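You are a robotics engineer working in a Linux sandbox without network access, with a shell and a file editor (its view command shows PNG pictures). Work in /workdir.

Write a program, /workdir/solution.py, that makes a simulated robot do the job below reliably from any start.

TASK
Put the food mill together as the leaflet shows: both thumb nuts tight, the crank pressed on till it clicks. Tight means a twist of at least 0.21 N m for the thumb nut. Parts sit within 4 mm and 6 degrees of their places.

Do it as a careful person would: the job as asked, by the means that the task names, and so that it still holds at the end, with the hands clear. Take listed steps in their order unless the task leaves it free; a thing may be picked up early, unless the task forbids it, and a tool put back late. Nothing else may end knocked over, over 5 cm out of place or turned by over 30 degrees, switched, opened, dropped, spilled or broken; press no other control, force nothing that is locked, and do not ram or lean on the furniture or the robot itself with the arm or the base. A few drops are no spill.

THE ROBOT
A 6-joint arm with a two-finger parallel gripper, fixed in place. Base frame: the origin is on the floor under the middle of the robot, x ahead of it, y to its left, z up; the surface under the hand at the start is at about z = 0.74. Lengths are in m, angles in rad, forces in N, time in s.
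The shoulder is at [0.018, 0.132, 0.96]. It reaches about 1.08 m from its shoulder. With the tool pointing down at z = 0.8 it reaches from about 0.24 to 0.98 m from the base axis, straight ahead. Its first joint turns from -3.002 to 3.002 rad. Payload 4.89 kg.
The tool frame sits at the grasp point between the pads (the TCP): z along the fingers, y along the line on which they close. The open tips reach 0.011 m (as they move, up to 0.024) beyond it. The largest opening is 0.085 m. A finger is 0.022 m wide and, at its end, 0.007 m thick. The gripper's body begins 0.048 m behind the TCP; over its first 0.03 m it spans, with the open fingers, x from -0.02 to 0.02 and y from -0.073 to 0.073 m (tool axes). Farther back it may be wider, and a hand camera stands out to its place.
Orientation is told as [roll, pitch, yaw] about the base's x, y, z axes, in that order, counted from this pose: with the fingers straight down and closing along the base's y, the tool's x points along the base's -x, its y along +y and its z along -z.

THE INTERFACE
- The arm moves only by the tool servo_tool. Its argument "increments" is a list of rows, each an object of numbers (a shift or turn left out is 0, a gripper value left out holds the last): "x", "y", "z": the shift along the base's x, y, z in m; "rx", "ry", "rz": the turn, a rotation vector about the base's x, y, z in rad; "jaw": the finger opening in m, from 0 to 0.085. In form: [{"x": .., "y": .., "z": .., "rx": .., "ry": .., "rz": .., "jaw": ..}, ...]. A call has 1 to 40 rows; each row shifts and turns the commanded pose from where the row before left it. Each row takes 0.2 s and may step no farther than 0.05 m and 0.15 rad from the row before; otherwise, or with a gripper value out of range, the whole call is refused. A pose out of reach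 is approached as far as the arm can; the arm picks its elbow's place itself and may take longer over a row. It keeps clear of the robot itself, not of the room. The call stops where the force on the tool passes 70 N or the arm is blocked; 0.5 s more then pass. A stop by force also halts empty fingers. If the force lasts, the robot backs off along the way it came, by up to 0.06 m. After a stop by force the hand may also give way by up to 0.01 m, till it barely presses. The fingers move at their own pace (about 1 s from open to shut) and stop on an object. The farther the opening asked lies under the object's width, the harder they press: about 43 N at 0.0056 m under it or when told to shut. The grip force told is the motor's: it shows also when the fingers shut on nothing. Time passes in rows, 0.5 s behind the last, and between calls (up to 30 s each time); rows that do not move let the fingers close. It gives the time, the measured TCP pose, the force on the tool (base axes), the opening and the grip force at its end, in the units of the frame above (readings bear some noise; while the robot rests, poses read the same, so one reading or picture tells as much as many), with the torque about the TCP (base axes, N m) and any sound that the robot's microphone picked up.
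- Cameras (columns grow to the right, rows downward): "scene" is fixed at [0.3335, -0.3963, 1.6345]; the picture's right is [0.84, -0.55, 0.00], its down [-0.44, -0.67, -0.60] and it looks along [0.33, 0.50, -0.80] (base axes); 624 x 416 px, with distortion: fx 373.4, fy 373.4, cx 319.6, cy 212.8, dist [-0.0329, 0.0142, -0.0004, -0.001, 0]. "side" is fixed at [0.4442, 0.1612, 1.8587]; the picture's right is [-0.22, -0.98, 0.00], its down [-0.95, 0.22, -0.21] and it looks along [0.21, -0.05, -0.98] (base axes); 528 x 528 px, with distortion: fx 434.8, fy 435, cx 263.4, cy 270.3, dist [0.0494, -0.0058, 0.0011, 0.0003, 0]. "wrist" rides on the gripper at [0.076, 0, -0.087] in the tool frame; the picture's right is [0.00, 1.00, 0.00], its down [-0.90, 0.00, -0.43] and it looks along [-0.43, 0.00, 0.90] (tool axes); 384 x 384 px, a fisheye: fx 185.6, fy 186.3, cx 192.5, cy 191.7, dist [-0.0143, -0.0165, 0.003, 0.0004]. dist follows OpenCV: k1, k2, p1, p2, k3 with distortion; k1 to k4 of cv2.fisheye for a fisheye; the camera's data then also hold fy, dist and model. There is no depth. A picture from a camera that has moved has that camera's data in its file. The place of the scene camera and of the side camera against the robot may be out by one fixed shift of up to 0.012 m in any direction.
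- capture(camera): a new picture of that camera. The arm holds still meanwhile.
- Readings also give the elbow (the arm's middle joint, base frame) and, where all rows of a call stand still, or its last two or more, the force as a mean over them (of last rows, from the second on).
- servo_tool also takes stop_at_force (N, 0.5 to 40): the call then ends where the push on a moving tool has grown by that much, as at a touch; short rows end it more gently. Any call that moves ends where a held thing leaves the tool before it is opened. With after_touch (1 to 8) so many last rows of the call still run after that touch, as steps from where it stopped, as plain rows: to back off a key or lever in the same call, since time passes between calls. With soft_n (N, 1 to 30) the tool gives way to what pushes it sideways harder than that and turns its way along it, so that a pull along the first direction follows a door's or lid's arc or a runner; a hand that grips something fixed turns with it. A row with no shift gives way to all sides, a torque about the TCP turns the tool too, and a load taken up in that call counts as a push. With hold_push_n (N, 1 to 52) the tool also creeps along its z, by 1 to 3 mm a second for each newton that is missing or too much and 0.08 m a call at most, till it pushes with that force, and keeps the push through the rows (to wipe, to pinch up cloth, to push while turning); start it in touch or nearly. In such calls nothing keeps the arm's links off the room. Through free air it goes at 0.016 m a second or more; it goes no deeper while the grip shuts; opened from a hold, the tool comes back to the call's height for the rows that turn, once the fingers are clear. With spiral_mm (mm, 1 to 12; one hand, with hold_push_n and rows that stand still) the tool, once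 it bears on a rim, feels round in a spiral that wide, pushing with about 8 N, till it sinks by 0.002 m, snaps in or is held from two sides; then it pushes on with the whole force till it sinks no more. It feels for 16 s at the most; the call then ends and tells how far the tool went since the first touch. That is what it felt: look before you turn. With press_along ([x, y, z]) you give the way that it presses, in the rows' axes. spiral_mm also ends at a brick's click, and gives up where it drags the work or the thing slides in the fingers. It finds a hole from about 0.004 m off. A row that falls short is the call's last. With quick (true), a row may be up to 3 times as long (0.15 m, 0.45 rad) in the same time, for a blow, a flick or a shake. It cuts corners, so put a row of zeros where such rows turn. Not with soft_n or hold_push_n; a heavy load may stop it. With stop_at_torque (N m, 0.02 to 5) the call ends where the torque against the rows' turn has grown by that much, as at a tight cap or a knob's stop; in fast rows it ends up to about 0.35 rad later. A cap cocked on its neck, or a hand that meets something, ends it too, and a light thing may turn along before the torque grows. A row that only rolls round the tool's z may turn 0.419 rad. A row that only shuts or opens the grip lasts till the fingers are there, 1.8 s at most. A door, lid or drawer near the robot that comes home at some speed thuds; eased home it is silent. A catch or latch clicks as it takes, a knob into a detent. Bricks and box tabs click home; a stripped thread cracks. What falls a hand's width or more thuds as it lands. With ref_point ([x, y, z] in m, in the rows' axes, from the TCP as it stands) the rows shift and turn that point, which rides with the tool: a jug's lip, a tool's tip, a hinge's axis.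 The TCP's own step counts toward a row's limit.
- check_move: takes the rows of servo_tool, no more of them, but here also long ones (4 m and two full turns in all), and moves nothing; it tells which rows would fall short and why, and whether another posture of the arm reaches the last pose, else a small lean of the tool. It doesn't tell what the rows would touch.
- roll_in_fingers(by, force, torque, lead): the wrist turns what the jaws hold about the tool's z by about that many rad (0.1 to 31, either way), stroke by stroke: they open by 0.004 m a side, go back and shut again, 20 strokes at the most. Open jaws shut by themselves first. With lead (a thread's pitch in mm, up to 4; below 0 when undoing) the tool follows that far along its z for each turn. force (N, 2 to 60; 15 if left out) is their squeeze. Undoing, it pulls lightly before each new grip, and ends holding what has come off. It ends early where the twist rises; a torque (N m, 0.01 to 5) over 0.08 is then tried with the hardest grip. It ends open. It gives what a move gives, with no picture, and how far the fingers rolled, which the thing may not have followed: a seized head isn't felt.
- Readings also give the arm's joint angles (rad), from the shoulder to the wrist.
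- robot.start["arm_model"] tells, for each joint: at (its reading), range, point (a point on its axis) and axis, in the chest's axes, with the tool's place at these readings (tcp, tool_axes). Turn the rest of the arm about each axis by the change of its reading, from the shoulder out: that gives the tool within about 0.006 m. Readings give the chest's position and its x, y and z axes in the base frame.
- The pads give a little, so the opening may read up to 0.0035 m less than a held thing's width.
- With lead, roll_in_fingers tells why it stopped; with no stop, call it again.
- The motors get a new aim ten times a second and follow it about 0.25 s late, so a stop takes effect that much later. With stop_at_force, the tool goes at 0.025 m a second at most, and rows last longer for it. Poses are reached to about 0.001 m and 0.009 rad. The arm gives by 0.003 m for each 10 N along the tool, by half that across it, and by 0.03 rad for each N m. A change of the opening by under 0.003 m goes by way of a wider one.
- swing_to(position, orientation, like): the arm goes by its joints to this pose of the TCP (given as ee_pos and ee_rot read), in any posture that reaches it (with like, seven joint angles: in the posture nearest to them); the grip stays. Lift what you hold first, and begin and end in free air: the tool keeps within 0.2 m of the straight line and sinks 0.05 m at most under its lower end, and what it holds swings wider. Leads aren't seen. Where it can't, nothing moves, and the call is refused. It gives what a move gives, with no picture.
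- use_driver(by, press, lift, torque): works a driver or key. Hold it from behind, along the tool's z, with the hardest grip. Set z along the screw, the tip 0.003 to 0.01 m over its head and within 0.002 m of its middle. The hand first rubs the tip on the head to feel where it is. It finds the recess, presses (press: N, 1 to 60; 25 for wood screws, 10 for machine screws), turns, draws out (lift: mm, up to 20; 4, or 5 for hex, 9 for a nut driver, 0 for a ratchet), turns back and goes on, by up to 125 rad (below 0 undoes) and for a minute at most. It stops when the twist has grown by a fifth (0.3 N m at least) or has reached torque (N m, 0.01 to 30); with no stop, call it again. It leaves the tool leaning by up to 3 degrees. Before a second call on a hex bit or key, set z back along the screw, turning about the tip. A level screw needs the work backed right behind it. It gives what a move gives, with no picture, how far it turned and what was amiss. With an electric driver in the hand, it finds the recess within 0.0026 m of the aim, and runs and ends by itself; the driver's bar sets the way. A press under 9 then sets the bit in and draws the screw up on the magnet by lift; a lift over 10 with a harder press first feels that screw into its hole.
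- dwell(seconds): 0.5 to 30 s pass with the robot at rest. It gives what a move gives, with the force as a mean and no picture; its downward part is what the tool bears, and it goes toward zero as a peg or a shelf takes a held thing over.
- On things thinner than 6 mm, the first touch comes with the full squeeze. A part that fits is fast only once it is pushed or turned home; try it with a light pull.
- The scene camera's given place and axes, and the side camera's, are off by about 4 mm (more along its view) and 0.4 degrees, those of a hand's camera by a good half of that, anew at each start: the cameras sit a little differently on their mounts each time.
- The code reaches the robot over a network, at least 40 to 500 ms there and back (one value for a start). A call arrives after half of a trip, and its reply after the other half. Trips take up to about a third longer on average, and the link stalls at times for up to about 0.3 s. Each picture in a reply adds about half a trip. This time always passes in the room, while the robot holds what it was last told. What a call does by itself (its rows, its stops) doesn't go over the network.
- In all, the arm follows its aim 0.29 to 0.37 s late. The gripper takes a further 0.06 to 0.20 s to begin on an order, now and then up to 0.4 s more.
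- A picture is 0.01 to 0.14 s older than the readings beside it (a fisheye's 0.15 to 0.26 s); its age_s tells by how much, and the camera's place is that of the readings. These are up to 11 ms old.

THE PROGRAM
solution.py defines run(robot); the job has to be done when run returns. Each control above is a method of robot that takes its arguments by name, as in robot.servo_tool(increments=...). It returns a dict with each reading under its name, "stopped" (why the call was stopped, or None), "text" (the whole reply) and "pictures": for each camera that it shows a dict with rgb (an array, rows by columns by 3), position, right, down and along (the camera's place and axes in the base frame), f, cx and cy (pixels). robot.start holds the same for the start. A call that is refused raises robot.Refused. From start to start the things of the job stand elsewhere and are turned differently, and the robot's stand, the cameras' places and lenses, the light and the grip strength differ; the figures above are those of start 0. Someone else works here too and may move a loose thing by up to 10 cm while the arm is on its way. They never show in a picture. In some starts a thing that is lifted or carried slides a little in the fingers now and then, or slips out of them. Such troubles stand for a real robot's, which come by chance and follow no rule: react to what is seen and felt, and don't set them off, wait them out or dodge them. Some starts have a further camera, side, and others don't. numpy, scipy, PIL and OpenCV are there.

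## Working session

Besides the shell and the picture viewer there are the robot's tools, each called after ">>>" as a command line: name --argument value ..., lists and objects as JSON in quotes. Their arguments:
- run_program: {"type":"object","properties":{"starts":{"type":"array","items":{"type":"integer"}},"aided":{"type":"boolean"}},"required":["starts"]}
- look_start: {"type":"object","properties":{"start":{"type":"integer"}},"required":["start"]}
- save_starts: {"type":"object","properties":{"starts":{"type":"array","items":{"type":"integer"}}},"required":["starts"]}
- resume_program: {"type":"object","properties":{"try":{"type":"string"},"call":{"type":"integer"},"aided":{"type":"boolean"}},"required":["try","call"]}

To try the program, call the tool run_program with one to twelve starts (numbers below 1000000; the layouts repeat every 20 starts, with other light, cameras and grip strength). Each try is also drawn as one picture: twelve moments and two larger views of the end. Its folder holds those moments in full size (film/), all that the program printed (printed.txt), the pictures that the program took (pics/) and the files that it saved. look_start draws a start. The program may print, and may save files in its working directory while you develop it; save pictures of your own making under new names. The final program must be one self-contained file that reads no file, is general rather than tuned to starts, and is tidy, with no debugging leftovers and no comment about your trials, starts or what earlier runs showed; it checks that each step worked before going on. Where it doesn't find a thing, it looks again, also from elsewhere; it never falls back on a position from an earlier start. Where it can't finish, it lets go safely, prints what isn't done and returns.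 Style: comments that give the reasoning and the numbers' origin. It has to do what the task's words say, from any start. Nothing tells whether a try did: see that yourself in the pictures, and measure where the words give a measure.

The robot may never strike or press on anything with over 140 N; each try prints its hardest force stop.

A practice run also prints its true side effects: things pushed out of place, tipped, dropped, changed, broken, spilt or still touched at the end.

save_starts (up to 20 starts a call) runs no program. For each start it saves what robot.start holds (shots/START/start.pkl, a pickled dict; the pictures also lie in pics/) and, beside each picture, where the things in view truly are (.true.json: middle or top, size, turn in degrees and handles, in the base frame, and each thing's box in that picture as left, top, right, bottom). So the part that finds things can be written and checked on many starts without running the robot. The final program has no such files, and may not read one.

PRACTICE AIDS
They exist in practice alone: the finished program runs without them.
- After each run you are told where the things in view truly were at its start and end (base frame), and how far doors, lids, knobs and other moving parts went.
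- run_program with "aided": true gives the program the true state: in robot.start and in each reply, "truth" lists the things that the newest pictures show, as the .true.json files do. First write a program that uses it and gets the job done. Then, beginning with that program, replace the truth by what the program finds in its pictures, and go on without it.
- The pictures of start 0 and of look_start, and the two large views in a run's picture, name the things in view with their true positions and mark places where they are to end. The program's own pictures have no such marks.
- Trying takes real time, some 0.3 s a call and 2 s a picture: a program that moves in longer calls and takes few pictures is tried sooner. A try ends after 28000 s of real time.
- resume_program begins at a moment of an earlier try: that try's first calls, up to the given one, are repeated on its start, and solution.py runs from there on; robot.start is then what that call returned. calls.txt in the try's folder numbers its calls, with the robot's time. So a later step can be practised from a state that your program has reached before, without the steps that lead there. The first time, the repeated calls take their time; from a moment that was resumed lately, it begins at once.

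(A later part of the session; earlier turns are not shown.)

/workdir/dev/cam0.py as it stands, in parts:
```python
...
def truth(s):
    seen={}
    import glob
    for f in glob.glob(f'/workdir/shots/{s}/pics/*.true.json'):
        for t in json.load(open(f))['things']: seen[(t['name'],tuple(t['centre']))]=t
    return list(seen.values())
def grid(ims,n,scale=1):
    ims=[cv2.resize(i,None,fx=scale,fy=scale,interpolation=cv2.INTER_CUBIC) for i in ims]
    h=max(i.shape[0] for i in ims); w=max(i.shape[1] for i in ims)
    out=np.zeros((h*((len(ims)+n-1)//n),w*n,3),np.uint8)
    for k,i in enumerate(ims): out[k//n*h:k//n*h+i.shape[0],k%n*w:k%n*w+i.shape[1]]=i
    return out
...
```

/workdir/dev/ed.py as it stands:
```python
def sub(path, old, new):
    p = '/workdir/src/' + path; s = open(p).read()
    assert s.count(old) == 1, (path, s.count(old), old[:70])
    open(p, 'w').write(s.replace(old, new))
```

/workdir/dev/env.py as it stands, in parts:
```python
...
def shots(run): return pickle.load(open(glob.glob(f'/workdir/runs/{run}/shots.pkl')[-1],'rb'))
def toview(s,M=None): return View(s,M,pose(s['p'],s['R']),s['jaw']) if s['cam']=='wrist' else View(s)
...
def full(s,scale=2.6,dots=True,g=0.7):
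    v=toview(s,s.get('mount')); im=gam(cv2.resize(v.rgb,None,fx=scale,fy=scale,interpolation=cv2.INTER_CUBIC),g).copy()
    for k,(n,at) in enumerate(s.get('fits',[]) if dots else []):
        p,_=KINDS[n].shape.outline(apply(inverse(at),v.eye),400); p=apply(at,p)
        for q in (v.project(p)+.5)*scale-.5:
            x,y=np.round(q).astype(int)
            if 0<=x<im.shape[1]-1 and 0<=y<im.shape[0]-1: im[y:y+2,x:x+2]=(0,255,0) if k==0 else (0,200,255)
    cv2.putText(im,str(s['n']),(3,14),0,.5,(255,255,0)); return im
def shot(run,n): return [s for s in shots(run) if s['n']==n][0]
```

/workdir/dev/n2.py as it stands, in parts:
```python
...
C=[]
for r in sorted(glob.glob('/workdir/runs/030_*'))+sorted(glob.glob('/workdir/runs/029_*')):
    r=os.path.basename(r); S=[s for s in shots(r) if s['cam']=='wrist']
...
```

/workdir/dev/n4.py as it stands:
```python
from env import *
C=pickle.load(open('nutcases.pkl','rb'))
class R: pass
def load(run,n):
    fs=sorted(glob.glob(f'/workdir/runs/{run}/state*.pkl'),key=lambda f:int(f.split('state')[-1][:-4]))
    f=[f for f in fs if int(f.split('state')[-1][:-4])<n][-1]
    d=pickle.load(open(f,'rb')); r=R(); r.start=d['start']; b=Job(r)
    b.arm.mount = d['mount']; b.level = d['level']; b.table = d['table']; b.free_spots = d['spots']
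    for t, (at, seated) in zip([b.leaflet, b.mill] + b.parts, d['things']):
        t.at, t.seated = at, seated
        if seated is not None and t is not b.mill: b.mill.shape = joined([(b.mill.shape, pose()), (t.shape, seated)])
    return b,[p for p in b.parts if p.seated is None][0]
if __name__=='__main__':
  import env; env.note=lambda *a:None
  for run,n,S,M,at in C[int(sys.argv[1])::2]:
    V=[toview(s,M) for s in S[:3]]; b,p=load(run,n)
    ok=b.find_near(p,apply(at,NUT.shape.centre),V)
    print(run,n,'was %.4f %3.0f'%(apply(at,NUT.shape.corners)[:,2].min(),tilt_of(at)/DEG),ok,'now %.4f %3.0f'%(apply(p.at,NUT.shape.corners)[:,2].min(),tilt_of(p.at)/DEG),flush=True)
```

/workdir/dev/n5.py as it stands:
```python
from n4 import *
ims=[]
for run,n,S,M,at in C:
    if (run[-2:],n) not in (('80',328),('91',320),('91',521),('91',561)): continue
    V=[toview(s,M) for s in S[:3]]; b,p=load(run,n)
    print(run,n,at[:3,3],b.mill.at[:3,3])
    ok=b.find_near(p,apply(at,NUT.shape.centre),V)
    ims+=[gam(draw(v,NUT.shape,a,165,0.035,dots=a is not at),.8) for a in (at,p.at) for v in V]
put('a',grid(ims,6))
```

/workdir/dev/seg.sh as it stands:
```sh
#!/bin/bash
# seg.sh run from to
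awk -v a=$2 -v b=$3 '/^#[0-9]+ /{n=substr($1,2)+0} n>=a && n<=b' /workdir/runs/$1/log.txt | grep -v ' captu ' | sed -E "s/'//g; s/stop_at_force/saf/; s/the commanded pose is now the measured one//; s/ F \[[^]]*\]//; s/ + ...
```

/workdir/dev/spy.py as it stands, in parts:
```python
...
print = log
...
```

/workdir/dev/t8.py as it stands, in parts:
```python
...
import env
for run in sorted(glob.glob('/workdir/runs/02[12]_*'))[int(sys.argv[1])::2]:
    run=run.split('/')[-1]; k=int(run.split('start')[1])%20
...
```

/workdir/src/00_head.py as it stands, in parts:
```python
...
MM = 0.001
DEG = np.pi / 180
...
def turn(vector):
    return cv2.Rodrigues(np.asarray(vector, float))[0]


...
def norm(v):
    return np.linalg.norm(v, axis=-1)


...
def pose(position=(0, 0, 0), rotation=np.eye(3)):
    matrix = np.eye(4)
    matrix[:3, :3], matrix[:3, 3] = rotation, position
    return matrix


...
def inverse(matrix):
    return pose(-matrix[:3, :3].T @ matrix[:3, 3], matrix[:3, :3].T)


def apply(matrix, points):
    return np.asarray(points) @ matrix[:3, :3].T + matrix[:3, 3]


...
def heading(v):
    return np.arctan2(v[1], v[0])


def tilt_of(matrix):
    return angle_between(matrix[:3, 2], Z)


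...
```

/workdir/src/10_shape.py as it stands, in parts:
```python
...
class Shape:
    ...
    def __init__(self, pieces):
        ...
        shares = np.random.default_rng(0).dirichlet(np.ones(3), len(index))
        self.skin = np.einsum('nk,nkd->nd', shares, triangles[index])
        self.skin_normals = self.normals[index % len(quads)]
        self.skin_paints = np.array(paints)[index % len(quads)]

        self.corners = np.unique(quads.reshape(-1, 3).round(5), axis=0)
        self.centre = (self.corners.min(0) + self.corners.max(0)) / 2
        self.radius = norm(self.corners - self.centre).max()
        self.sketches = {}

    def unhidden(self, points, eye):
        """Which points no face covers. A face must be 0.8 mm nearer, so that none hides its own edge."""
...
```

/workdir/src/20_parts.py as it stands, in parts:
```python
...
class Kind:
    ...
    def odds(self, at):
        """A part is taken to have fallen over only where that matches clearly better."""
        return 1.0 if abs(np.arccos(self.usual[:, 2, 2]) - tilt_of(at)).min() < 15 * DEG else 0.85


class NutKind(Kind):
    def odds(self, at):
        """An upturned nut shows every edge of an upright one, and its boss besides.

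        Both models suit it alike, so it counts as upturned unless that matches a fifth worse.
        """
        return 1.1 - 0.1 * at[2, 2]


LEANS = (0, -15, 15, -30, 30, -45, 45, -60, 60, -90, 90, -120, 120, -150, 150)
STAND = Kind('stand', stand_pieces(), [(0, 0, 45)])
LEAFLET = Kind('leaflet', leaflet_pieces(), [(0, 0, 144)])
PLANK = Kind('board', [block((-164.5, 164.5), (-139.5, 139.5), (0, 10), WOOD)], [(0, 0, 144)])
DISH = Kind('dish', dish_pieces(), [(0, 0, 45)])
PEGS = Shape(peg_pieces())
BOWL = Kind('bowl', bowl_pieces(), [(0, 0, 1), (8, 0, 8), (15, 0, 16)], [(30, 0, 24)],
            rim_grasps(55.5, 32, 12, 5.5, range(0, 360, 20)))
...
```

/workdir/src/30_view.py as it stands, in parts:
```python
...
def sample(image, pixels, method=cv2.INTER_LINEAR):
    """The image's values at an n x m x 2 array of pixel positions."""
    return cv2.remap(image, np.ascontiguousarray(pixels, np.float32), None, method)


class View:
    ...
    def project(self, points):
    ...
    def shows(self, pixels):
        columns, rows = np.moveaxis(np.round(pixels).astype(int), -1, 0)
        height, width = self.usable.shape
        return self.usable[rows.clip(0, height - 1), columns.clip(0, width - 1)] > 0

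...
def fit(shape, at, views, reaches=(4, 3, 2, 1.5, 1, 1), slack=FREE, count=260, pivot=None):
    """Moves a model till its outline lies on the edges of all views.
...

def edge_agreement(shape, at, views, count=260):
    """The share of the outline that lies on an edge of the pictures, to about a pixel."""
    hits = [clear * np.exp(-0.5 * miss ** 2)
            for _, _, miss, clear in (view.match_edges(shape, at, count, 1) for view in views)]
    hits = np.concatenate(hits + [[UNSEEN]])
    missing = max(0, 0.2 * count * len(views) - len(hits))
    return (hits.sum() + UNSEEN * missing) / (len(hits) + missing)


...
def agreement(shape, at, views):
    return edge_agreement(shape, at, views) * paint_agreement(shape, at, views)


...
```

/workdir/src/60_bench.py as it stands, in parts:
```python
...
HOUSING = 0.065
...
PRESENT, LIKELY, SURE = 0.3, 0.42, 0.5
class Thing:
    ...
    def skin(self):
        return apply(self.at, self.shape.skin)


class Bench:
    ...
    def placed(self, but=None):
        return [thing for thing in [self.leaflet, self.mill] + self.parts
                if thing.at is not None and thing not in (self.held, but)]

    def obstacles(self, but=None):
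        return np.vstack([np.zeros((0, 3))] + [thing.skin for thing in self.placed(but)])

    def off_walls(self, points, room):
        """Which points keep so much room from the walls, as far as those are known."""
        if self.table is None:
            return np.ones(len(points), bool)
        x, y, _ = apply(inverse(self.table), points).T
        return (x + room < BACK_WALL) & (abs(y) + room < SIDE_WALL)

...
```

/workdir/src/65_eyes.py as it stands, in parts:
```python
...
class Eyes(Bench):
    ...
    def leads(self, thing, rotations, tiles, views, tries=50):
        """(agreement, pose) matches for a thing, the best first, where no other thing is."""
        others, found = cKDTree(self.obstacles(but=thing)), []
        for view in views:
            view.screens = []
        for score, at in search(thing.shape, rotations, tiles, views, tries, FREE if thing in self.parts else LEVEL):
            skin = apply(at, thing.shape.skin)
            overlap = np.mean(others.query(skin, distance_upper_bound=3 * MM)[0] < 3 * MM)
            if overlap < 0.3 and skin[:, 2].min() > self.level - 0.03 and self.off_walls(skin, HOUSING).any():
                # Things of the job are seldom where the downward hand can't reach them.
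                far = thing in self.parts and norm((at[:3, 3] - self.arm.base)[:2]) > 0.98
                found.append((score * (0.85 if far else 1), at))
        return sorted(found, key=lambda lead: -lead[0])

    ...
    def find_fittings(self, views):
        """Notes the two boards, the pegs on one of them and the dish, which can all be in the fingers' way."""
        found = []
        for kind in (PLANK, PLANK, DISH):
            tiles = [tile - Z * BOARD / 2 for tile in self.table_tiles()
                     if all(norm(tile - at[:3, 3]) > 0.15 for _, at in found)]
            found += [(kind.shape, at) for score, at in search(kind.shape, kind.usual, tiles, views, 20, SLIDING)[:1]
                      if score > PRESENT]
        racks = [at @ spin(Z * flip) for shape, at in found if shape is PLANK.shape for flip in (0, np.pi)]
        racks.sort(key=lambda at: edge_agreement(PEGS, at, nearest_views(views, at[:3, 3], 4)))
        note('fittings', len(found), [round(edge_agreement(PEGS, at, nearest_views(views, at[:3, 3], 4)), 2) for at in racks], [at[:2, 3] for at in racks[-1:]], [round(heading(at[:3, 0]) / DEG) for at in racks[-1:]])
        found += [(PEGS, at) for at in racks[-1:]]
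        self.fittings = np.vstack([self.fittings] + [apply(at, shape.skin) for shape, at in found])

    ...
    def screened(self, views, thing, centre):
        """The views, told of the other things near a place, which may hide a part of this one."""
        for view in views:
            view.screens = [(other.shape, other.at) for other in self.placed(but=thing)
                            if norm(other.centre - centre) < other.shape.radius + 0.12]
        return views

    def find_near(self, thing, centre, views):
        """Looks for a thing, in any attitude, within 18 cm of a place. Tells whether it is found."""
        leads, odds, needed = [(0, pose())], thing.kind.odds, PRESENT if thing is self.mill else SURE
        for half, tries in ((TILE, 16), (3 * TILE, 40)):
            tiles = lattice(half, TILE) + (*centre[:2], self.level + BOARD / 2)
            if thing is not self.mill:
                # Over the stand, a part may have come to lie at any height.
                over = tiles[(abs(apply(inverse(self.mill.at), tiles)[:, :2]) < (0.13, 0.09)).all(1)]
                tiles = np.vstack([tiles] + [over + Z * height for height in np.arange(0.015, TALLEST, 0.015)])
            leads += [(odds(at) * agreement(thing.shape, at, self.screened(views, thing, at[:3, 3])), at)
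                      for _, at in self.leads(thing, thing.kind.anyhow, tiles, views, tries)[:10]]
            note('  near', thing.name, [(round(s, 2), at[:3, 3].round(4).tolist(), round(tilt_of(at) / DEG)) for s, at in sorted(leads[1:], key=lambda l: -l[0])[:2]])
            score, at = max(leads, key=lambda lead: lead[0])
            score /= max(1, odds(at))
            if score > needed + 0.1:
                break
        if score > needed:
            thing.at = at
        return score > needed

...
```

View /workdir/v/a.png

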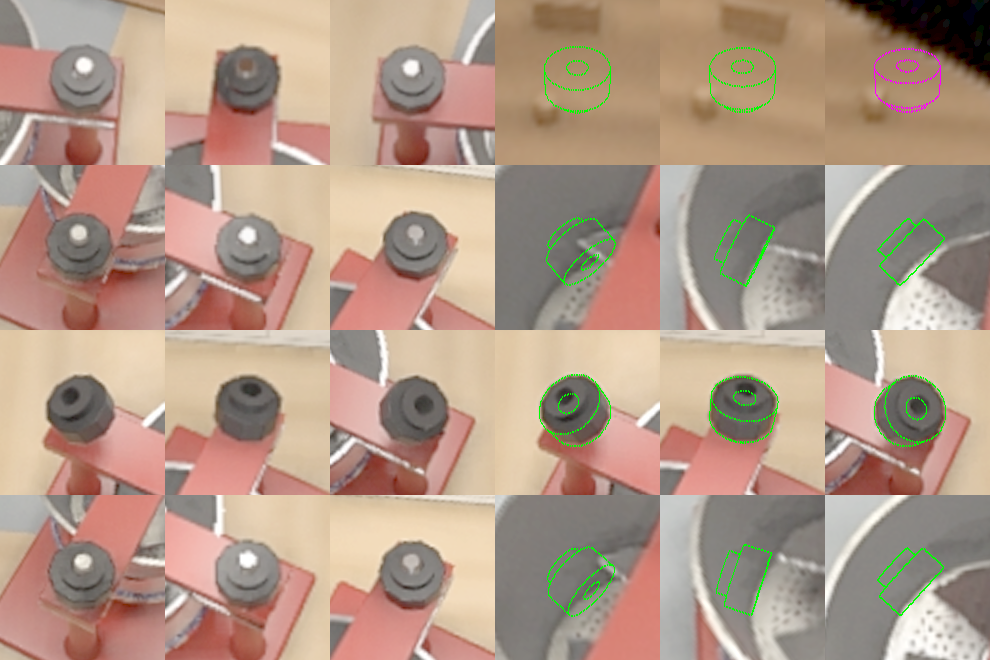

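```bash
cd /workdir/dev && export OMP_NUM_THREADS=1 OPENBLAS_NUM_THREADS=1 && python3 - <<'E'
from ed import sub
sub('30_view.py','''def edge_agreement(shape, at, views, count=260):
    """The share of the outline that lies on an edge of the pictures, to about a pixel."""
''','''def edge_agreement(shape, at, views, count=260, least=0.2):
    """The share of the outline that lies on an edge of the pictures, to about a pixel.

    Where less than the share least of it shows, the rest counts as a chance match.
    """
''')
sub('30_view.py','missing = max(0, 0.2 * count','missing = max(0, least * count')
sub('30_view.py','return edge_agreement(shape, at, views) * paint_agreement','return edge_agreement(shape, at, views, least=0.45) * paint_agreement')
sub('20_parts.py','''        return 1.0 if abs(np.arccos(self.usual[:, 2, 2]) - tilt_of(at)).min() < 15 * DEG else 0.85


class NutKind(Kind):
    def odds(self, at):
        """An upturned nut shows every edge of an upright one, and its boss besides.

        Both models suit it alike, so it counts as upturned unless that matches a fifth worse.
        """
        return 1.1 - 0.1 * at[2, 2]
''','''        return 1.0 if abs(np.arccos(self.usual[:, 2, 2]) - tilt_of(at)).min() < 15 * DEG else 0.85

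    def lookalikes(self, _at):
        """Other poses that look nearly like this one."""
        return []


class NutKind(Kind):
    """An upturned nut shows every edge of an upright one, and its boss besides.

    Both poses match it alike, so it counts as upturned unless that matches a fifth worse.
    """

    def odds(self, at):
        return 1.1 - 0.1 * at[2, 2]

    def lookalikes(self, at):
        return [at @ pose(Z * 22 * MM, turn(X * np.pi))]
''')
sub('65_eyes.py','''            leads += [(odds(at) * agreement(thing.shape, at, self.screened(views, thing, at[:3, 3])), at)
                      for _, at in self.leads(thing, thing.kind.anyhow, tiles, views, tries)[:10]]
''','''            poses = [at for _, at in self.leads(thing, kind.anyhow, tiles, views, tries)[:8]]
            poses += [fit(thing.shape, other, views, (2, 1.5, 1, 1)) for at in poses[:3] for other in kind.lookalikes(at)]
            leads += [(kind.odds(at) * agreement(thing.shape, at, self.screened(views, thing, at[:3, 3])), at)
                      for at in poses]
''')
sub('65_eyes.py','leads, odds, needed = [(0, pose())], thing.kind.odds, PRESENT','leads, kind, needed = [(0, pose())], thing.kind, PRESENT')
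sub('65_eyes.py','score /= max(1, odds(at))','score /= max(1, kind.odds(at))')
E
python3 n5.py;(python3 n4.py 0 > /tmp/a0 & python3 n4.py 1 > /tmp/a1; wait); sort /tmp/a0 /tmp/a1 | awk '{d=$5-$9; if (d>8||d<-8||$6!="True"|| $4>0.8) print; else n++} END{print n, "same"}'
```

```text
030_start80 328 [0.69 0.21 0.88] [0.6  0.2  0.74]
  near thumb nut [(np.float64(0.55), [0.6922, 0.2153, 0.9027], 178), (np.float64(0.54), [0.6914, 0.2148, 0.8807], 3)]
  near thumb nut [(np.float64(0.55), [0.6922, 0.2153, 0.9027], 178), (np.float64(0.55), [0.6922, 0.2153, 0.9027], 178)]
030_start91 320 [0.73 0.05 0.88] [0.65 0.08 0.74]
  near thumb nut [(np.float64(0.65), [0.7303, 0.0454, 0.9023], 177), (np.float64(0.65), [0.7304, 0.0453, 0.9022], 178)]
  near thumb nut [(np.float64(0.65), [0.7303, 0.0454, 0.9023], 177), (np.float64(0.65), [0.7303, 0.0454, 0.9023], 177)]
030_start91 521 [0.73 0.05 0.9 ] [0.65 0.08 0.74]
  near thumb nut [(np.float64(0.73), [0.7363, 0.0435, 0.9175], 156), (np.float64(0.56), [0.7274, 0.0459, 0.8975], 26)]
030_start91 561 [0.73 0.04 0.88] [0.65 0.08 0.74]
  near thumb nut [(np.float64(0.53), [0.7354, 0.046, 0.8825], 29), (np.float64(0.51), [0.7281, 0.0486, 0.8817], 23)]
  near thumb nut [(np.float64(0.54), [0.6007, 0.0339, 0.8192], 97), (np.float64(0.53), [0.7354, 0.046, 0.8825], 29)]
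030_start80 295 was 0.7463   2 True now 0.7511 179
030_start80 328 was 0.8799   3 False now 0.7478   2
030_start86 247 was 0.7340   5 True now 0.7386 178
030_start88 368 was 0.7450   3 True now 0.7502 179
030_start90 351 was 0.7439   5 True now 0.7495 179
030_start91 236 was 0.7323  19 True now 0.7395 178
030_start91 280 was 0.8784  20 True now 0.8852 179
030_start91 320 was 0.8784  27 True now 0.8847 177
030_start91 343 was 0.8784  27 True now 0.8852 179
030_start91 417 was 0.8790  14 True now 0.8117 100
030_start91 457 was 0.8768  30 True now 0.8848 178
030_start91 521 was 0.8936  21 True now 0.8963 156
030_start91 561 was 0.8797   4 False now 0.7403  19
030_start91 604 was 0.8777  16 True now 0.8783  23
030_start91 659 was 0.8938  23 True now 0.8964 155
60 same
```

```bash
cd /workdir/dev && export OMP_NUM_THREADS=1 OPENBLAS_NUM_THREADS=1 && python3 - <<'E'
from ed import sub
sub('10_shape.py','''        self.sketches = {}

''','''        self.tree, self.sketches = cKDTree(self.skin), {}

    def depths(self, points):
        """How deep points lie under the skin (-1 if it is not within 8 mm), and the skin's normals there."""
        distances, nearest = self.tree.query(points, 3, distance_upper_bound=8 * MM)
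        nearest = nearest.clip(0, len(self.skin) - 1)
        depths = ((self.skin[nearest] - points[:, None]) * self.skin_normals[nearest]).sum(2).min(1)
        return np.where(distances[:, 2] < np.inf, depths, -1), self.skin_normals[nearest[:, 0]]

''')
sub('60_bench.py','''    def off_walls(self''','''    def taken(self, thing, at):
        """Whether a thing at this pose would be where another one is: in its very skin, or pierced by it."""
        shape = thing.shape
        for other in self.placed(but=thing):
            if norm(other.centre - apply(at, shape.centre)) < other.shape.radius + shape.radius:
                relative = inverse(other.at) @ at
                distances, nearest = other.shape.tree.query(apply(relative, shape.skin), distance_upper_bound=3 * MM)
                close = distances < np.inf
                alike = (other.shape.skin_normals[nearest[close]] @ relative[:3, :3] * shape.skin_normals[close]).sum(1) > 0
                inside = shape.depths(apply(inverse(relative), other.shape.skin))[0] > 2.5 * MM
                if alike.sum() > 0.25 * len(close) or inside.sum() > 0.01 * len(close):
                    return True
        return False

    def off_walls(self''')
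sub('10_shape.py','''        """How deep points lie under the skin (-1 if it is not within 8 mm), and the skin's normals there."""
''','''        """How deep points lie under the skin; below 0 if they are outside, or not within 8 mm of it."""
''')
sub('10_shape.py',"depths, -1), self.skin_normals[nearest[:, 0]]","depths, -1)")
sub('60_bench.py',"other.shape.skin))[0] > 2.5","other.shape.skin)) > 2.5")
sub('65_eyes.py','''        others, found = cKDTree(self.obstacles(but=thing)), []
''','''        found = []
''')
sub('65_eyes.py','''            overlap = np.mean(others.query(skin, distance_upper_bound=3 * MM)[0] < 3 * MM)
            if overlap < 0.3 and skin[:, 2].min() > self.level - 0.03 and self.off_walls(skin, HOUSING).any():
''','''            if skin[:, 2].min() > self.level - 0.03 and self.off_walls(skin, HOUSING).any() and not self.taken(thing, at):
''')
E
python3 n5.py;(python3 n4.py 0 > /tmp/a0 & python3 n4.py 1 > /tmp/a1; wait); sort /tmp/a0 /tmp/a1 | awk '{d=$5-$9; if (d>8||d<-8||$6!="True"|| $4>0.8) print; else n++} END{print n, "same"}'
```

```text
030_start80 328 [0.69 0.21 0.88] [0.6  0.2  0.74]
  near thumb nut [(np.float64(0.55), [0.6922, 0.2153, 0.9027], 178), (np.float64(0.54), [0.6914, 0.2148, 0.8807], 3)]
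  near thumb nut [(np.float64(0.55), [0.6922, 0.2153, 0.9027], 178), (np.float64(0.55), [0.6922, 0.2153, 0.9027], 178)]
030_start91 320 [0.73 0.05 0.88] [0.65 0.08 0.74]
  near thumb nut [(np.float64(0.65), [0.7303, 0.0454, 0.9023], 177), (np.float64(0.65), [0.7304, 0.0453, 0.9022], 178)]
  near thumb nut [(np.float64(0.65), [0.7303, 0.0454, 0.9023], 177), (np.float64(0.65), [0.7303, 0.0454, 0.9023], 177)]
030_start91 521 [0.73 0.05 0.9 ] [0.65 0.08 0.74]
  near thumb nut [(np.float64(0.73), [0.7363, 0.0435, 0.9175], 156), (np.float64(0.56), [0.7274, 0.0459, 0.8975], 26)]
030_start91 561 [0.73 0.04 0.88] [0.65 0.08 0.74]
  near thumb nut [(np.float64(0.53), [0.7354, 0.046, 0.8825], 29), (np.float64(0.51), [0.7281, 0.0486, 0.8817], 23)]
  near thumb nut [(np.float64(0.53), [0.7354, 0.046, 0.8825], 29), (np.float64(0.53), [0.7354, 0.046, 0.8825], 29)]
030_start80 295 was 0.7463   2 True now 0.7511 179
030_start80 328 was 0.8799   3 False now 0.7478   2
030_start86 247 was 0.7340   5 True now 0.7386 178
030_start88 368 was 0.7450   3 True now 0.7502 179
030_start90 351 was 0.7439   5 True now 0.7495 179
030_start91 236 was 0.7323  19 True now 0.7395 178
030_start91 280 was 0.8784  20 True now 0.8852 179
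030_start91 320 was 0.8784  27 True now 0.8847 177
030_start91 343 was 0.8784  27 True now 0.8852 179
030_start91 417 was 0.8790  14 True now 0.8855 178
030_start91 457 was 0.8768  30 True now 0.8842 177
030_start91 521 was 0.8936  21 True now 0.8963 156
030_start91 561 was 0.8797   4 True now 0.8779  29
030_start91 604 was 0.8777  16 True now 0.8845 178
030_start91 659 was 0.8938  23 True now 0.8964 155
60 same
```

```bash
cd /workdir && dev/seg.sh 030_start91 776 790 200; ls runs/030_start91/film | head -20; cat dev/t3.py
```

```text
#776 servo {n: 8, d: [4.3, 209.6, 0.5], jaw: 0.085} 1333.1 [0.7549, -0.1616, 0.9803] [0.05, 0.49, -0.17] T [0.0, -0.06, 0.01] w 0.0851 0.1 
#778 servo {n: 9, d: [5.0, 230.4, -0.2], jaw: 0.085} 1335.9 [0.7602, 0.0713, 0.9785] [-0.07, 0.69, 0.09] T [0.01, -0.01, -0.03] w 0.0851 0.0 
#780 servo {n: 9, d: [4.9, 229.4, 0.3], jaw: 0.085} 1338.6 [0.7652, 0.301, 0.9784] [0.13, 0.58, 0.05] T [-0.03, 0.02, -0.01] w 0.0851 0.0 
#782 servo {n: 20, d: [31.6, 230.7, -141.3], jaw: 0.085} 1349.6 [0.7959, 0.531, 0.8386] [0.19, -0.22, -0.3] T [0.03, 0.05, -0.01] w 0.0851 0.0 
 near thumb nut []
 near thumb nut [(0.28, [0.8917, 0.629, 0.7611], 54), (0.27, [0.9277, 0.6389, 0.7532], 96)]
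#784 servo {n: 16, d: [-268.3, 128.0, 7.1], jaw: 0.085} 1354.0 [0.5293, 0.6559, 0.9244] T [0.24, 0.01, 0.03] w 0.0851 0.0 stops so far: 1, the hardest at 70 N | stopped in row 14: the force on the too
Setback: the arm stopped on its way.
#785 servo {n: 4, d: [0.0, 0.0, 0.0]} 1355.6 [0.5293, 0.6557, 0.9246] [-0.13, -3.36, 0.12] T [0.36, 0.01, 0.06] w 0.0851 0.0 stops so far: 1, the hardest at 70 N
#786 servo {saf: 12, n: 4, d: [-0.3, -1.1, 55.0]} 1359.0 [0.5293, 0.6543, 0.9787] [-0.33, -0.13, -0.09] T [-0.01, -0.02, 0.02] w 0.0851 0.1 stops so far: 1, the hardest at 70 N
Given up, as 12 attempts have failed. Not done: thumb nut, thumb nut, crank.
#787 servo {n: 17, d: [-31.8, -249.3, 50.5], jaw: 0.085} 1363.1 [0.4962, 0.4059, 1.0296] [0.04, 0.44, -0.01] T [-0.01, -0.01, -0.01] w 0.0851 0.1 stops so far: 1, the hardest at 70 N
cpu 294.270651655
00_0s.png
01_65s.png
02_121s.png
03_152s.png
04_227s.png
05_319s.png
06_450s.png
07_631s.png
08_864s.png
09_1013s.png
10_1194s.png
11_1363s.png
from env import *
import env, cam0
GT=pickle.load(open('gt.pkl','rb'))
class Fake:
    class Refused(Exception): pass
    def __init__(s,k): s.start=cam0.start(k); s.rows=0
    def reply(s,**more):
        a=s.job.arm; q=a.solve(a.aim); j=list(s.start['joint angles'])
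        for i,v in zip(a.joints,a.angles if q is None else q): j[i]=v
        return dict({'ee_pos':a.aim[:3,3],'ee_rot':Rotation.from_matrix(a.aim[:3,:3]@FINGERS_DOWN.T).as_euler('xyz'),'joint angles':j,'wrist_force':[0,0,0],'ft_torque':[0,0,0],'grip_width':s.w,'text':'heard: snap','stopped':None},**more)
    def servo_tool(s,increments,**kw):
        for r in increments:
            assert norm([r.get(k,0) for k in 'xyz'])<=.05 and norm([r.get(k,0) for k in ('rx','ry','rz')])<=.15
            if 'jaw' in r: s.w=r['jaw'] or s.job.grasp.width
        s.rows+=len(increments); return s.reply()
    def roll_in_fingers(s,**kw): return s.reply(**{'fingers rolled':0,'stopped':'torque asked for'})
class Dry(Job):
    def look(s): return type('V',(),{})()
    def regard(s): pass
    def draw_up(s): return 1
    def recheck(s,*a): pass
    def sight_mill(s,*a): pass
    def find_near(s,t,*a):
        if t.skin[:,2].min()<.7395: t.at=raised(t.at,.011)
        return True
    def inspect(s,part,seat,proud): s.views_round(part.centre,part.shape.radius); part.at=raised(part.at,apply(s.mill.at,seat.middle)[2]-part.at[2,3])
    def views_round(s,c,r,yaw=0):
        s.seen=[]; v=super().views_round(c,r,yaw); d=[norm(apply(h,(.076,0,-.087))-c) for h in s.seen]
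        if len(d)<3 or max(d)>0.25+r/2: OUT.append(f'views{np.round(d,2)}')
        return v
    def route(s,target):
        p=super().route(target); s.seen.append(target); pts=s.obstacles()
        rows=[h for a,b in zip(p,p[1:]) for h in straight(a,b,.02)]
        c=[s.clearance(h,s.arm.opening,pts) for h in rows]
        if min(c)<0.004: OUT.append(f'ROUTE({min(c):.3f} at {np.argmin(c)}/{len(c)})')
        return p
env.note=lambda *a: a[0]=='  grasp' and OUT.append(f'[{a[1]:.1f} {a[3]}]'); env.dump=lambda b:''
env.print=lambda m: OUT.append(m.replace('The ','').replace(' is on.',';'))
for k in eval(sys.argv[1]):
    OUT=[]; t=time.time(); r=Fake(k); r.w=OPEN; j=r.job=Dry(r); j.seen=[]; j.find_table()
    for t_,g in zip([j.mill]+j.parts,GT[k]): t_.at=g[1]; t_.at=raised(t_.at,max(0,.74-t_.skin[:,2].min()))
    for t_ in j.parts[5:7]: t_.at=pose(t_.at[:3,3],turn(Z*heading(t_.at[:3,2]))@turn(Y*tilt_of(t_.at)))
    j.mill.at=pose((*j.mill.at[:2,3],.74),turn(Z*heading(j.mill.at[:3,0])))
    j.take_stock=lambda *a:None; j.survey=None
    try: j.assemble(); j.withdraw()
    except Setback as e: OUT.append(str(e))
    print(k,' '.join(OUT)[:600],r.rows,round(time.time()-t),flush=True)
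```

```bash
cd /workdir/dev && export OMP_NUM_THREADS=1 OPENBLAS_NUM_THREADS=1 && grep -E '^#78[45]' ../runs/030_start91/log.txt; cat > k1.py <<'E'
from n4 import *
b,p=load('030_start91',780)
print('table',b.table[:3,3],heading(b.table[:3,0])/DEG,'leaflet',b.leaflet.at[:3,3],heading(b.leaflet.at[:3,0])/DEG)
np.set_printoptions(precision=3)
print(apply(inverse(b.table),(0.5293,0.6559,0.92)),apply(inverse(b.leaflet.at),(0.5293,0.6559,0.92)))
for r in sorted(glob.glob('/workdir/runs/029_*')+glob.glob('/workdir/runs/030_*')):
    b,p=load(os.path.basename(r),1000); d=inverse(b.leaflet.at)@b.table
    print(r[-2:],d[:2,3],round(heading(d[:3,0])/DEG,1))
from PIL import Image
a=np.array(Image.open('../runs/030_start91/film/11_1363s.png').convert('RGB')); print(a.shape)
put('a',np.hstack([cv2.resize(a,(750,500)),cv2.resize(shot('030_start91',781)['rgb'],(500,500))]))
E
python3 k1.py
```

```text
#784 servo {'n': 16, 'd': [-268.3, 128.0, 7.1], 'jaw': 0.085} 1354.0 [0.5293, 0.6559, 0.9244] F [-0.6, -2.3, 0.6]  T [0.24, 0.01, 0.03] w 0.0851 0.0 stops so far: 1, the hardest at 70 N | stopped in row 14: the force on the tool passed its limit at 70 N (the readings are from after the stop); the commanded pose is now the measured one
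#785 servo {'n': 4, 'd': [0.0, 0.0, 0.0]} 1355.6 [0.5293, 0.6557, 0.9246] F [-0.6, -3.5, -0.2] [-0.13, -3.36, 0.12] T [0.36, 0.01, 0.06] w 0.0851 0.0 stops so far: 1, the hardest at 70 N
table [0.89 0.1  0.  ] -1.2024602375294264 leaflet [0.86 0.07 0.74] -0.790123285656017
[-0.373  0.551  0.92 ] [-0.342  0.58   0.175]
54 [-0.002  0.012] -0.2
55 [-0. -0.] -0.1
58 [0.011 0.008] 0.1
59 [ 0.    -0.015] 0.5
63 [ 0.005 -0.001] -0.5
65 [ 0.016 -0.004] 0.8
67 [ 0.004 -0.006] 0.3
69 [-0.009 -0.008] -0.2
70 [ 0.003 -0.016] 0.2
72 [0.001 0.012] -0.2
76 [ 0.007 -0.023] -0.3
77 [-0.011  0.006] -0.5
80 [0.002 0.005] -0.3
81 [-0.003 -0.01 ] 0.3
82 [ 0.008 -0.014] 0.0
84 [-0.004  0.003] -0.2
86 [-0.001  0.009] 0.4
88 [-0.031 -0.007] 0.2
90 [0.007 0.002] 0.7
91 [0.027 0.026] -0.4
(400, 640, 3)
```

View /workdir/v/a.png

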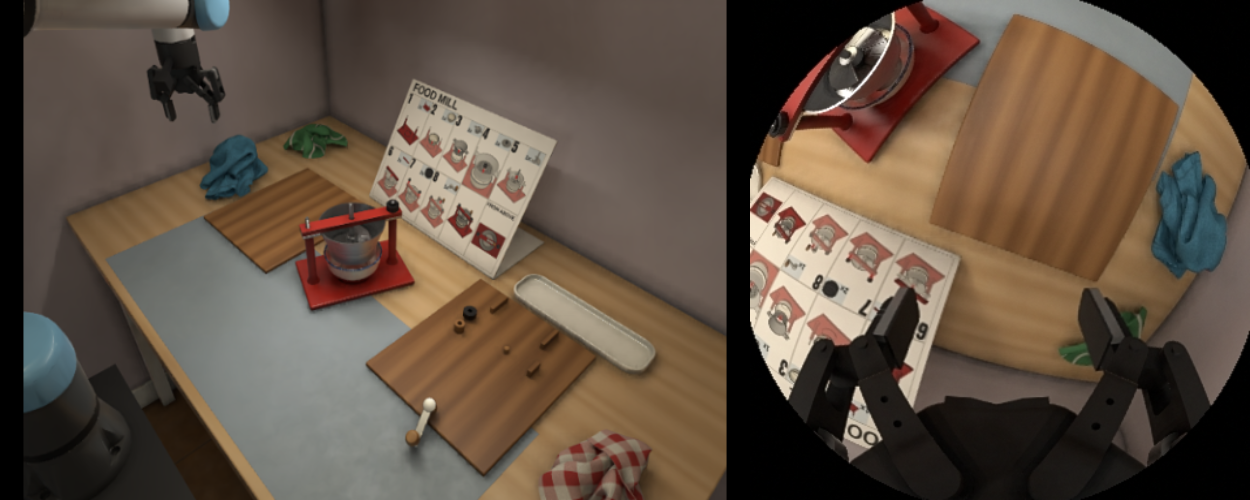

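```bash
cd /workdir/dev && export OMP_NUM_THREADS=1 OPENBLAS_NUM_THREADS=1 && cat cam0.py | head -60; python3 - <<'E'
from env import *
import cam0
t=cam0.truth(11); print([ (x.get('name'),) for x in t] if isinstance(t,list) else t.keys())
GT=pickle.load(open('gt.pkl','rb')); print([g[0] for g in GT[11]])
E
```

```text
import numpy as np, cv2, pickle, json
np.set_printoptions(precision=4, suppress=True, linewidth=200)
class Cam:
    def __init__(s, pic):
        s.pic=pic; s.rgb=pic['rgb']; s.c=np.array(pic['position'],float)
        R=np.array([pic['right'],pic['down'],pic['along']],float); u,_,v=np.linalg.svd(R); s.R=u@v
        s.f=np.array([pic['f'],pic.get('fy',pic['f'])]); s.o=np.array([pic['cx'],pic['cy']]); s.k=np.array(pic.get('dist',[0]*5),float); s.fish=pic.get('model')=='fisheye'
        s.K=np.array([[s.f[0],0,s.o[0]],[0,s.f[1],s.o[1]],[0,0,1]])
    def proj(s,P):
        q=(np.asarray(P,float)-s.c)@s.R.T; x,y,z=q[...,0],q[...,1],q[...,2]; k=s.k
        if s.fish:
            r=np.hypot(x,y)+1e-12; t=np.arctan2(r,z); t2=t*t
            g=t*(1+t2*(k[0]+t2*(k[1]+t2*(k[2]+t2*k[3]))))/r
            u,v=x*g,y*g
        else:
            x=x/z;y=y/z;r2=x*x+y*y;g=1+r2*(k[0]+r2*(k[1]+r2*k[4]))
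            u=x*g+2*k[2]*x*y+k[3]*(r2+2*x*x); v=y*g+k[2]*(r2+2*y*y)+2*k[3]*x*y
        return np.stack([u,v],-1)*s.f+s.o
    def ray(s,uv):
        uv=np.asarray(uv,float); sh=uv.shape[:-1]; uv=uv.reshape(-1,2); k=s.k
        if s.fish:
            m=(uv-s.o)/s.f; d=np.hypot(*m.T)+1e-12; t=d.copy()
            for _ in range(12):
                t2=t*t; t=d/(1+t2*(k[0]+t2*(k[1]+t2*(k[2]+t2*k[3]))))
            q=np.c_[m*(np.sin(t)/d)[:,None],np.cos(t)]
        else:
            m=cv2.undistortPoints(uv[:,None],s.K,k)[:,0]; q=np.c_[m,np.ones(len(m))]; q/=np.linalg.norm(q,axis=1)[:,None]
        return (q@s.R).reshape(*sh,3)
    def hit(s,uv,z):
        r=s.ray(uv); return s.c+r*((z-s.c[2])/r[...,2])[...,None]
def start(s): return pickle.load(open(f'/workdir/shots/{s}/start.pkl','rb'))
def truth(s):
    seen={}
    import glob
    for f in glob.glob(f'/workdir/shots/{s}/pics/*.true.json'):
        for t in json.load(open(f))['things']: seen[(t['name'],tuple(t['centre']))]=t
    return list(seen.values())
def grid(ims,n,scale=1):
    ims=[cv2.resize(i,None,fx=scale,fy=scale,interpolation=cv2.INTER_CUBIC) for i in ims]
    h=max(i.shape[0] for i in ims); w=max(i.shape[1] for i in ims)
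    out=np.zeros((h*((len(ims)+n-1)//n),w*n,3),np.uint8)
    for k,i in enumerate(ims): out[k//n*h:k//n*h+i.shape[0],k%n*w:k%n*w+i.shape[1]]=i
    return out
def put(name,rgb): cv2.imwrite(f'/workdir/v/{name}.png',np.ascontiguousarray(rgb[...,::-1]))
def zoom(cam,P,half,n=300):
    """virtual pinhole view centred on P, world z up, +-half metres"""
    z=np.asarray(P,float)-cam.c; D=np.linalg.norm(z); z/=D
    x=np.cross(z,[0,0,1.]); x/=np.linalg.norm(x); y=np.cross(z,x)
    g=(np.arange(n)-(n-1)/2)/n*2*half
    W=np.asarray(P)+g[None,:,None]*x+g[:,None,None]*y
    uv=cam.proj(W).astype(np.float32)
    im=cv2.remap(cam.rgb,uv[...,0],uv[...,1],cv2.INTER_CUBIC)
    return Cam(dict(rgb=im,position=cam.c,right=x,down=y,along=z,f=D*n/2/half,cx=(n-1)/2,cy=(n-1)/2))
def gam(im,g=0.6): return (255*(im/255.)**g).astype(np.uint8)
def near(s):
    L=[t for t in s['truth'] if t['name']==s['tag']]
    return min(L,key=lambda t:np.linalg.norm(np.array(t['centre'])-s['p']))
[('mill stand',), ('pulp bowl',), ('mill hopper',), ('sieve disc',), ('mill rotor',), ('bridge bar',), ('thumb nut',), ('thumb nut',), ('mill crank',), ('bowl board',)]
['stand', 'bowl', 'hopper', 'disc', 'rotor', 'bar', 'nut', 'nut', 'crank']
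```

```bash
cd /workdir/dev && export OMP_NUM_THREADS=1 OPENBLAS_NUM_THREADS=1 && cat > k2.py <<'E'
from n4 import *
ims=[];seen=set()
for r in sorted(glob.glob('/workdir/runs/030_*'))[::-1]+sorted(glob.glob('/workdir/runs/029_*'))+sorted(glob.glob('/workdir/runs/02[12]_*')):
    r=os.path.basename(r); k=int(r[9:])%20
    if k in seen: continue
    seen.add(k)
    f=sorted(glob.glob(f'/workdir/runs/{r}/state*.pkl'),key=lambda f:int(f.split('state')[-1][:-4]))[0]
    d=pickle.load(open(f,'rb')); L=d['things'][0][0]; L=pose((*L[:2,3],0),L[:3,:3])
    V=[toview(s,d['mount']) for s in shots(r)[:12] if s['cam']=='wrist' and s['p'][2]>0.97]
    xs=np.arange(0.32,-0.56,-0.005); ys=np.arange(0.85,-0.85,-0.005)
    P=apply(L,np.stack([*np.meshgrid(xs,ys,indexing='ij'),np.full((len(xs),len(ys)),0.74)],-1))
    im=np.zeros((*P.shape[:2],3),np.uint8); best=np.full(P.shape[:2],9.)
    for v in V:
        px=v.project(P); dist=np.where(v.shows(px),norm(P-v.eye),9); m=dist<best; im[m]=sample(v.rgb,px)[m]; best=np.minimum(best,dist)
    im=gam(im,.8).copy()
    for y in (0.7,-0.7,0.6,-0.6): im[::4,int(round((0.85-y)/0.005))]=(0,255,0)
    im[int(round((0.32-0.2)/.005)),::4]=(0,255,0)
    cv2.putText(im,str(k),(3,14),0,.5,(255,255,0)); ims.append(im)
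    q=np.array([apply(inverse(L),at[:3,3]) for at,_ in d['things'][1:] if at is not None]); print(k,'parts y',q[:,1].min().round(2),q[:,1].max().round(2),'x',q[:,0].min().round(2),q[:,0].max().round(2))
put('a',grid(ims,4))
E
python3 k2.py
```

```text
11 parts y -0.46 0.36 x -0.37 -0.06
10 parts y -0.44 0.32 x -0.38 0.01
8 parts y -0.31 0.34 x -0.39 0.01
6 parts y -0.32 0.32 x -0.38 -0.07
4 parts y -0.39 0.33 x -0.35 0.0
2 parts y -0.35 0.34 x -0.38 -0.07
1 parts y -0.32 0.32 x -0.34 -0.06
0 parts y -0.5 0.24 x -0.39 0.03
14 parts y -0.46 0.28 x -0.39 -0.07
15 parts y -0.5 0.24 x -0.39 -0.07
18 parts y -0.48 0.33 x -0.39 0.03
19 parts y -0.49 0.23 x -0.35 -0.06
3 parts y -0.41 0.35 x -0.4 -0.06
5 parts y -0.44 0.27 x -0.39 -0.07
7 parts y -0.46 0.35 x -0.39 0.08
9 parts y -0.37 0.34 x -0.4 -0.07
12 parts y -0.4 0.28 x -0.42 -0.06
16 parts y -0.46 0.36 x -0.36 -0.07
17 parts y -0.39 0.49 x -0.39 0.07
13 parts y -0.46 0.33 x -0.37 0.02
```

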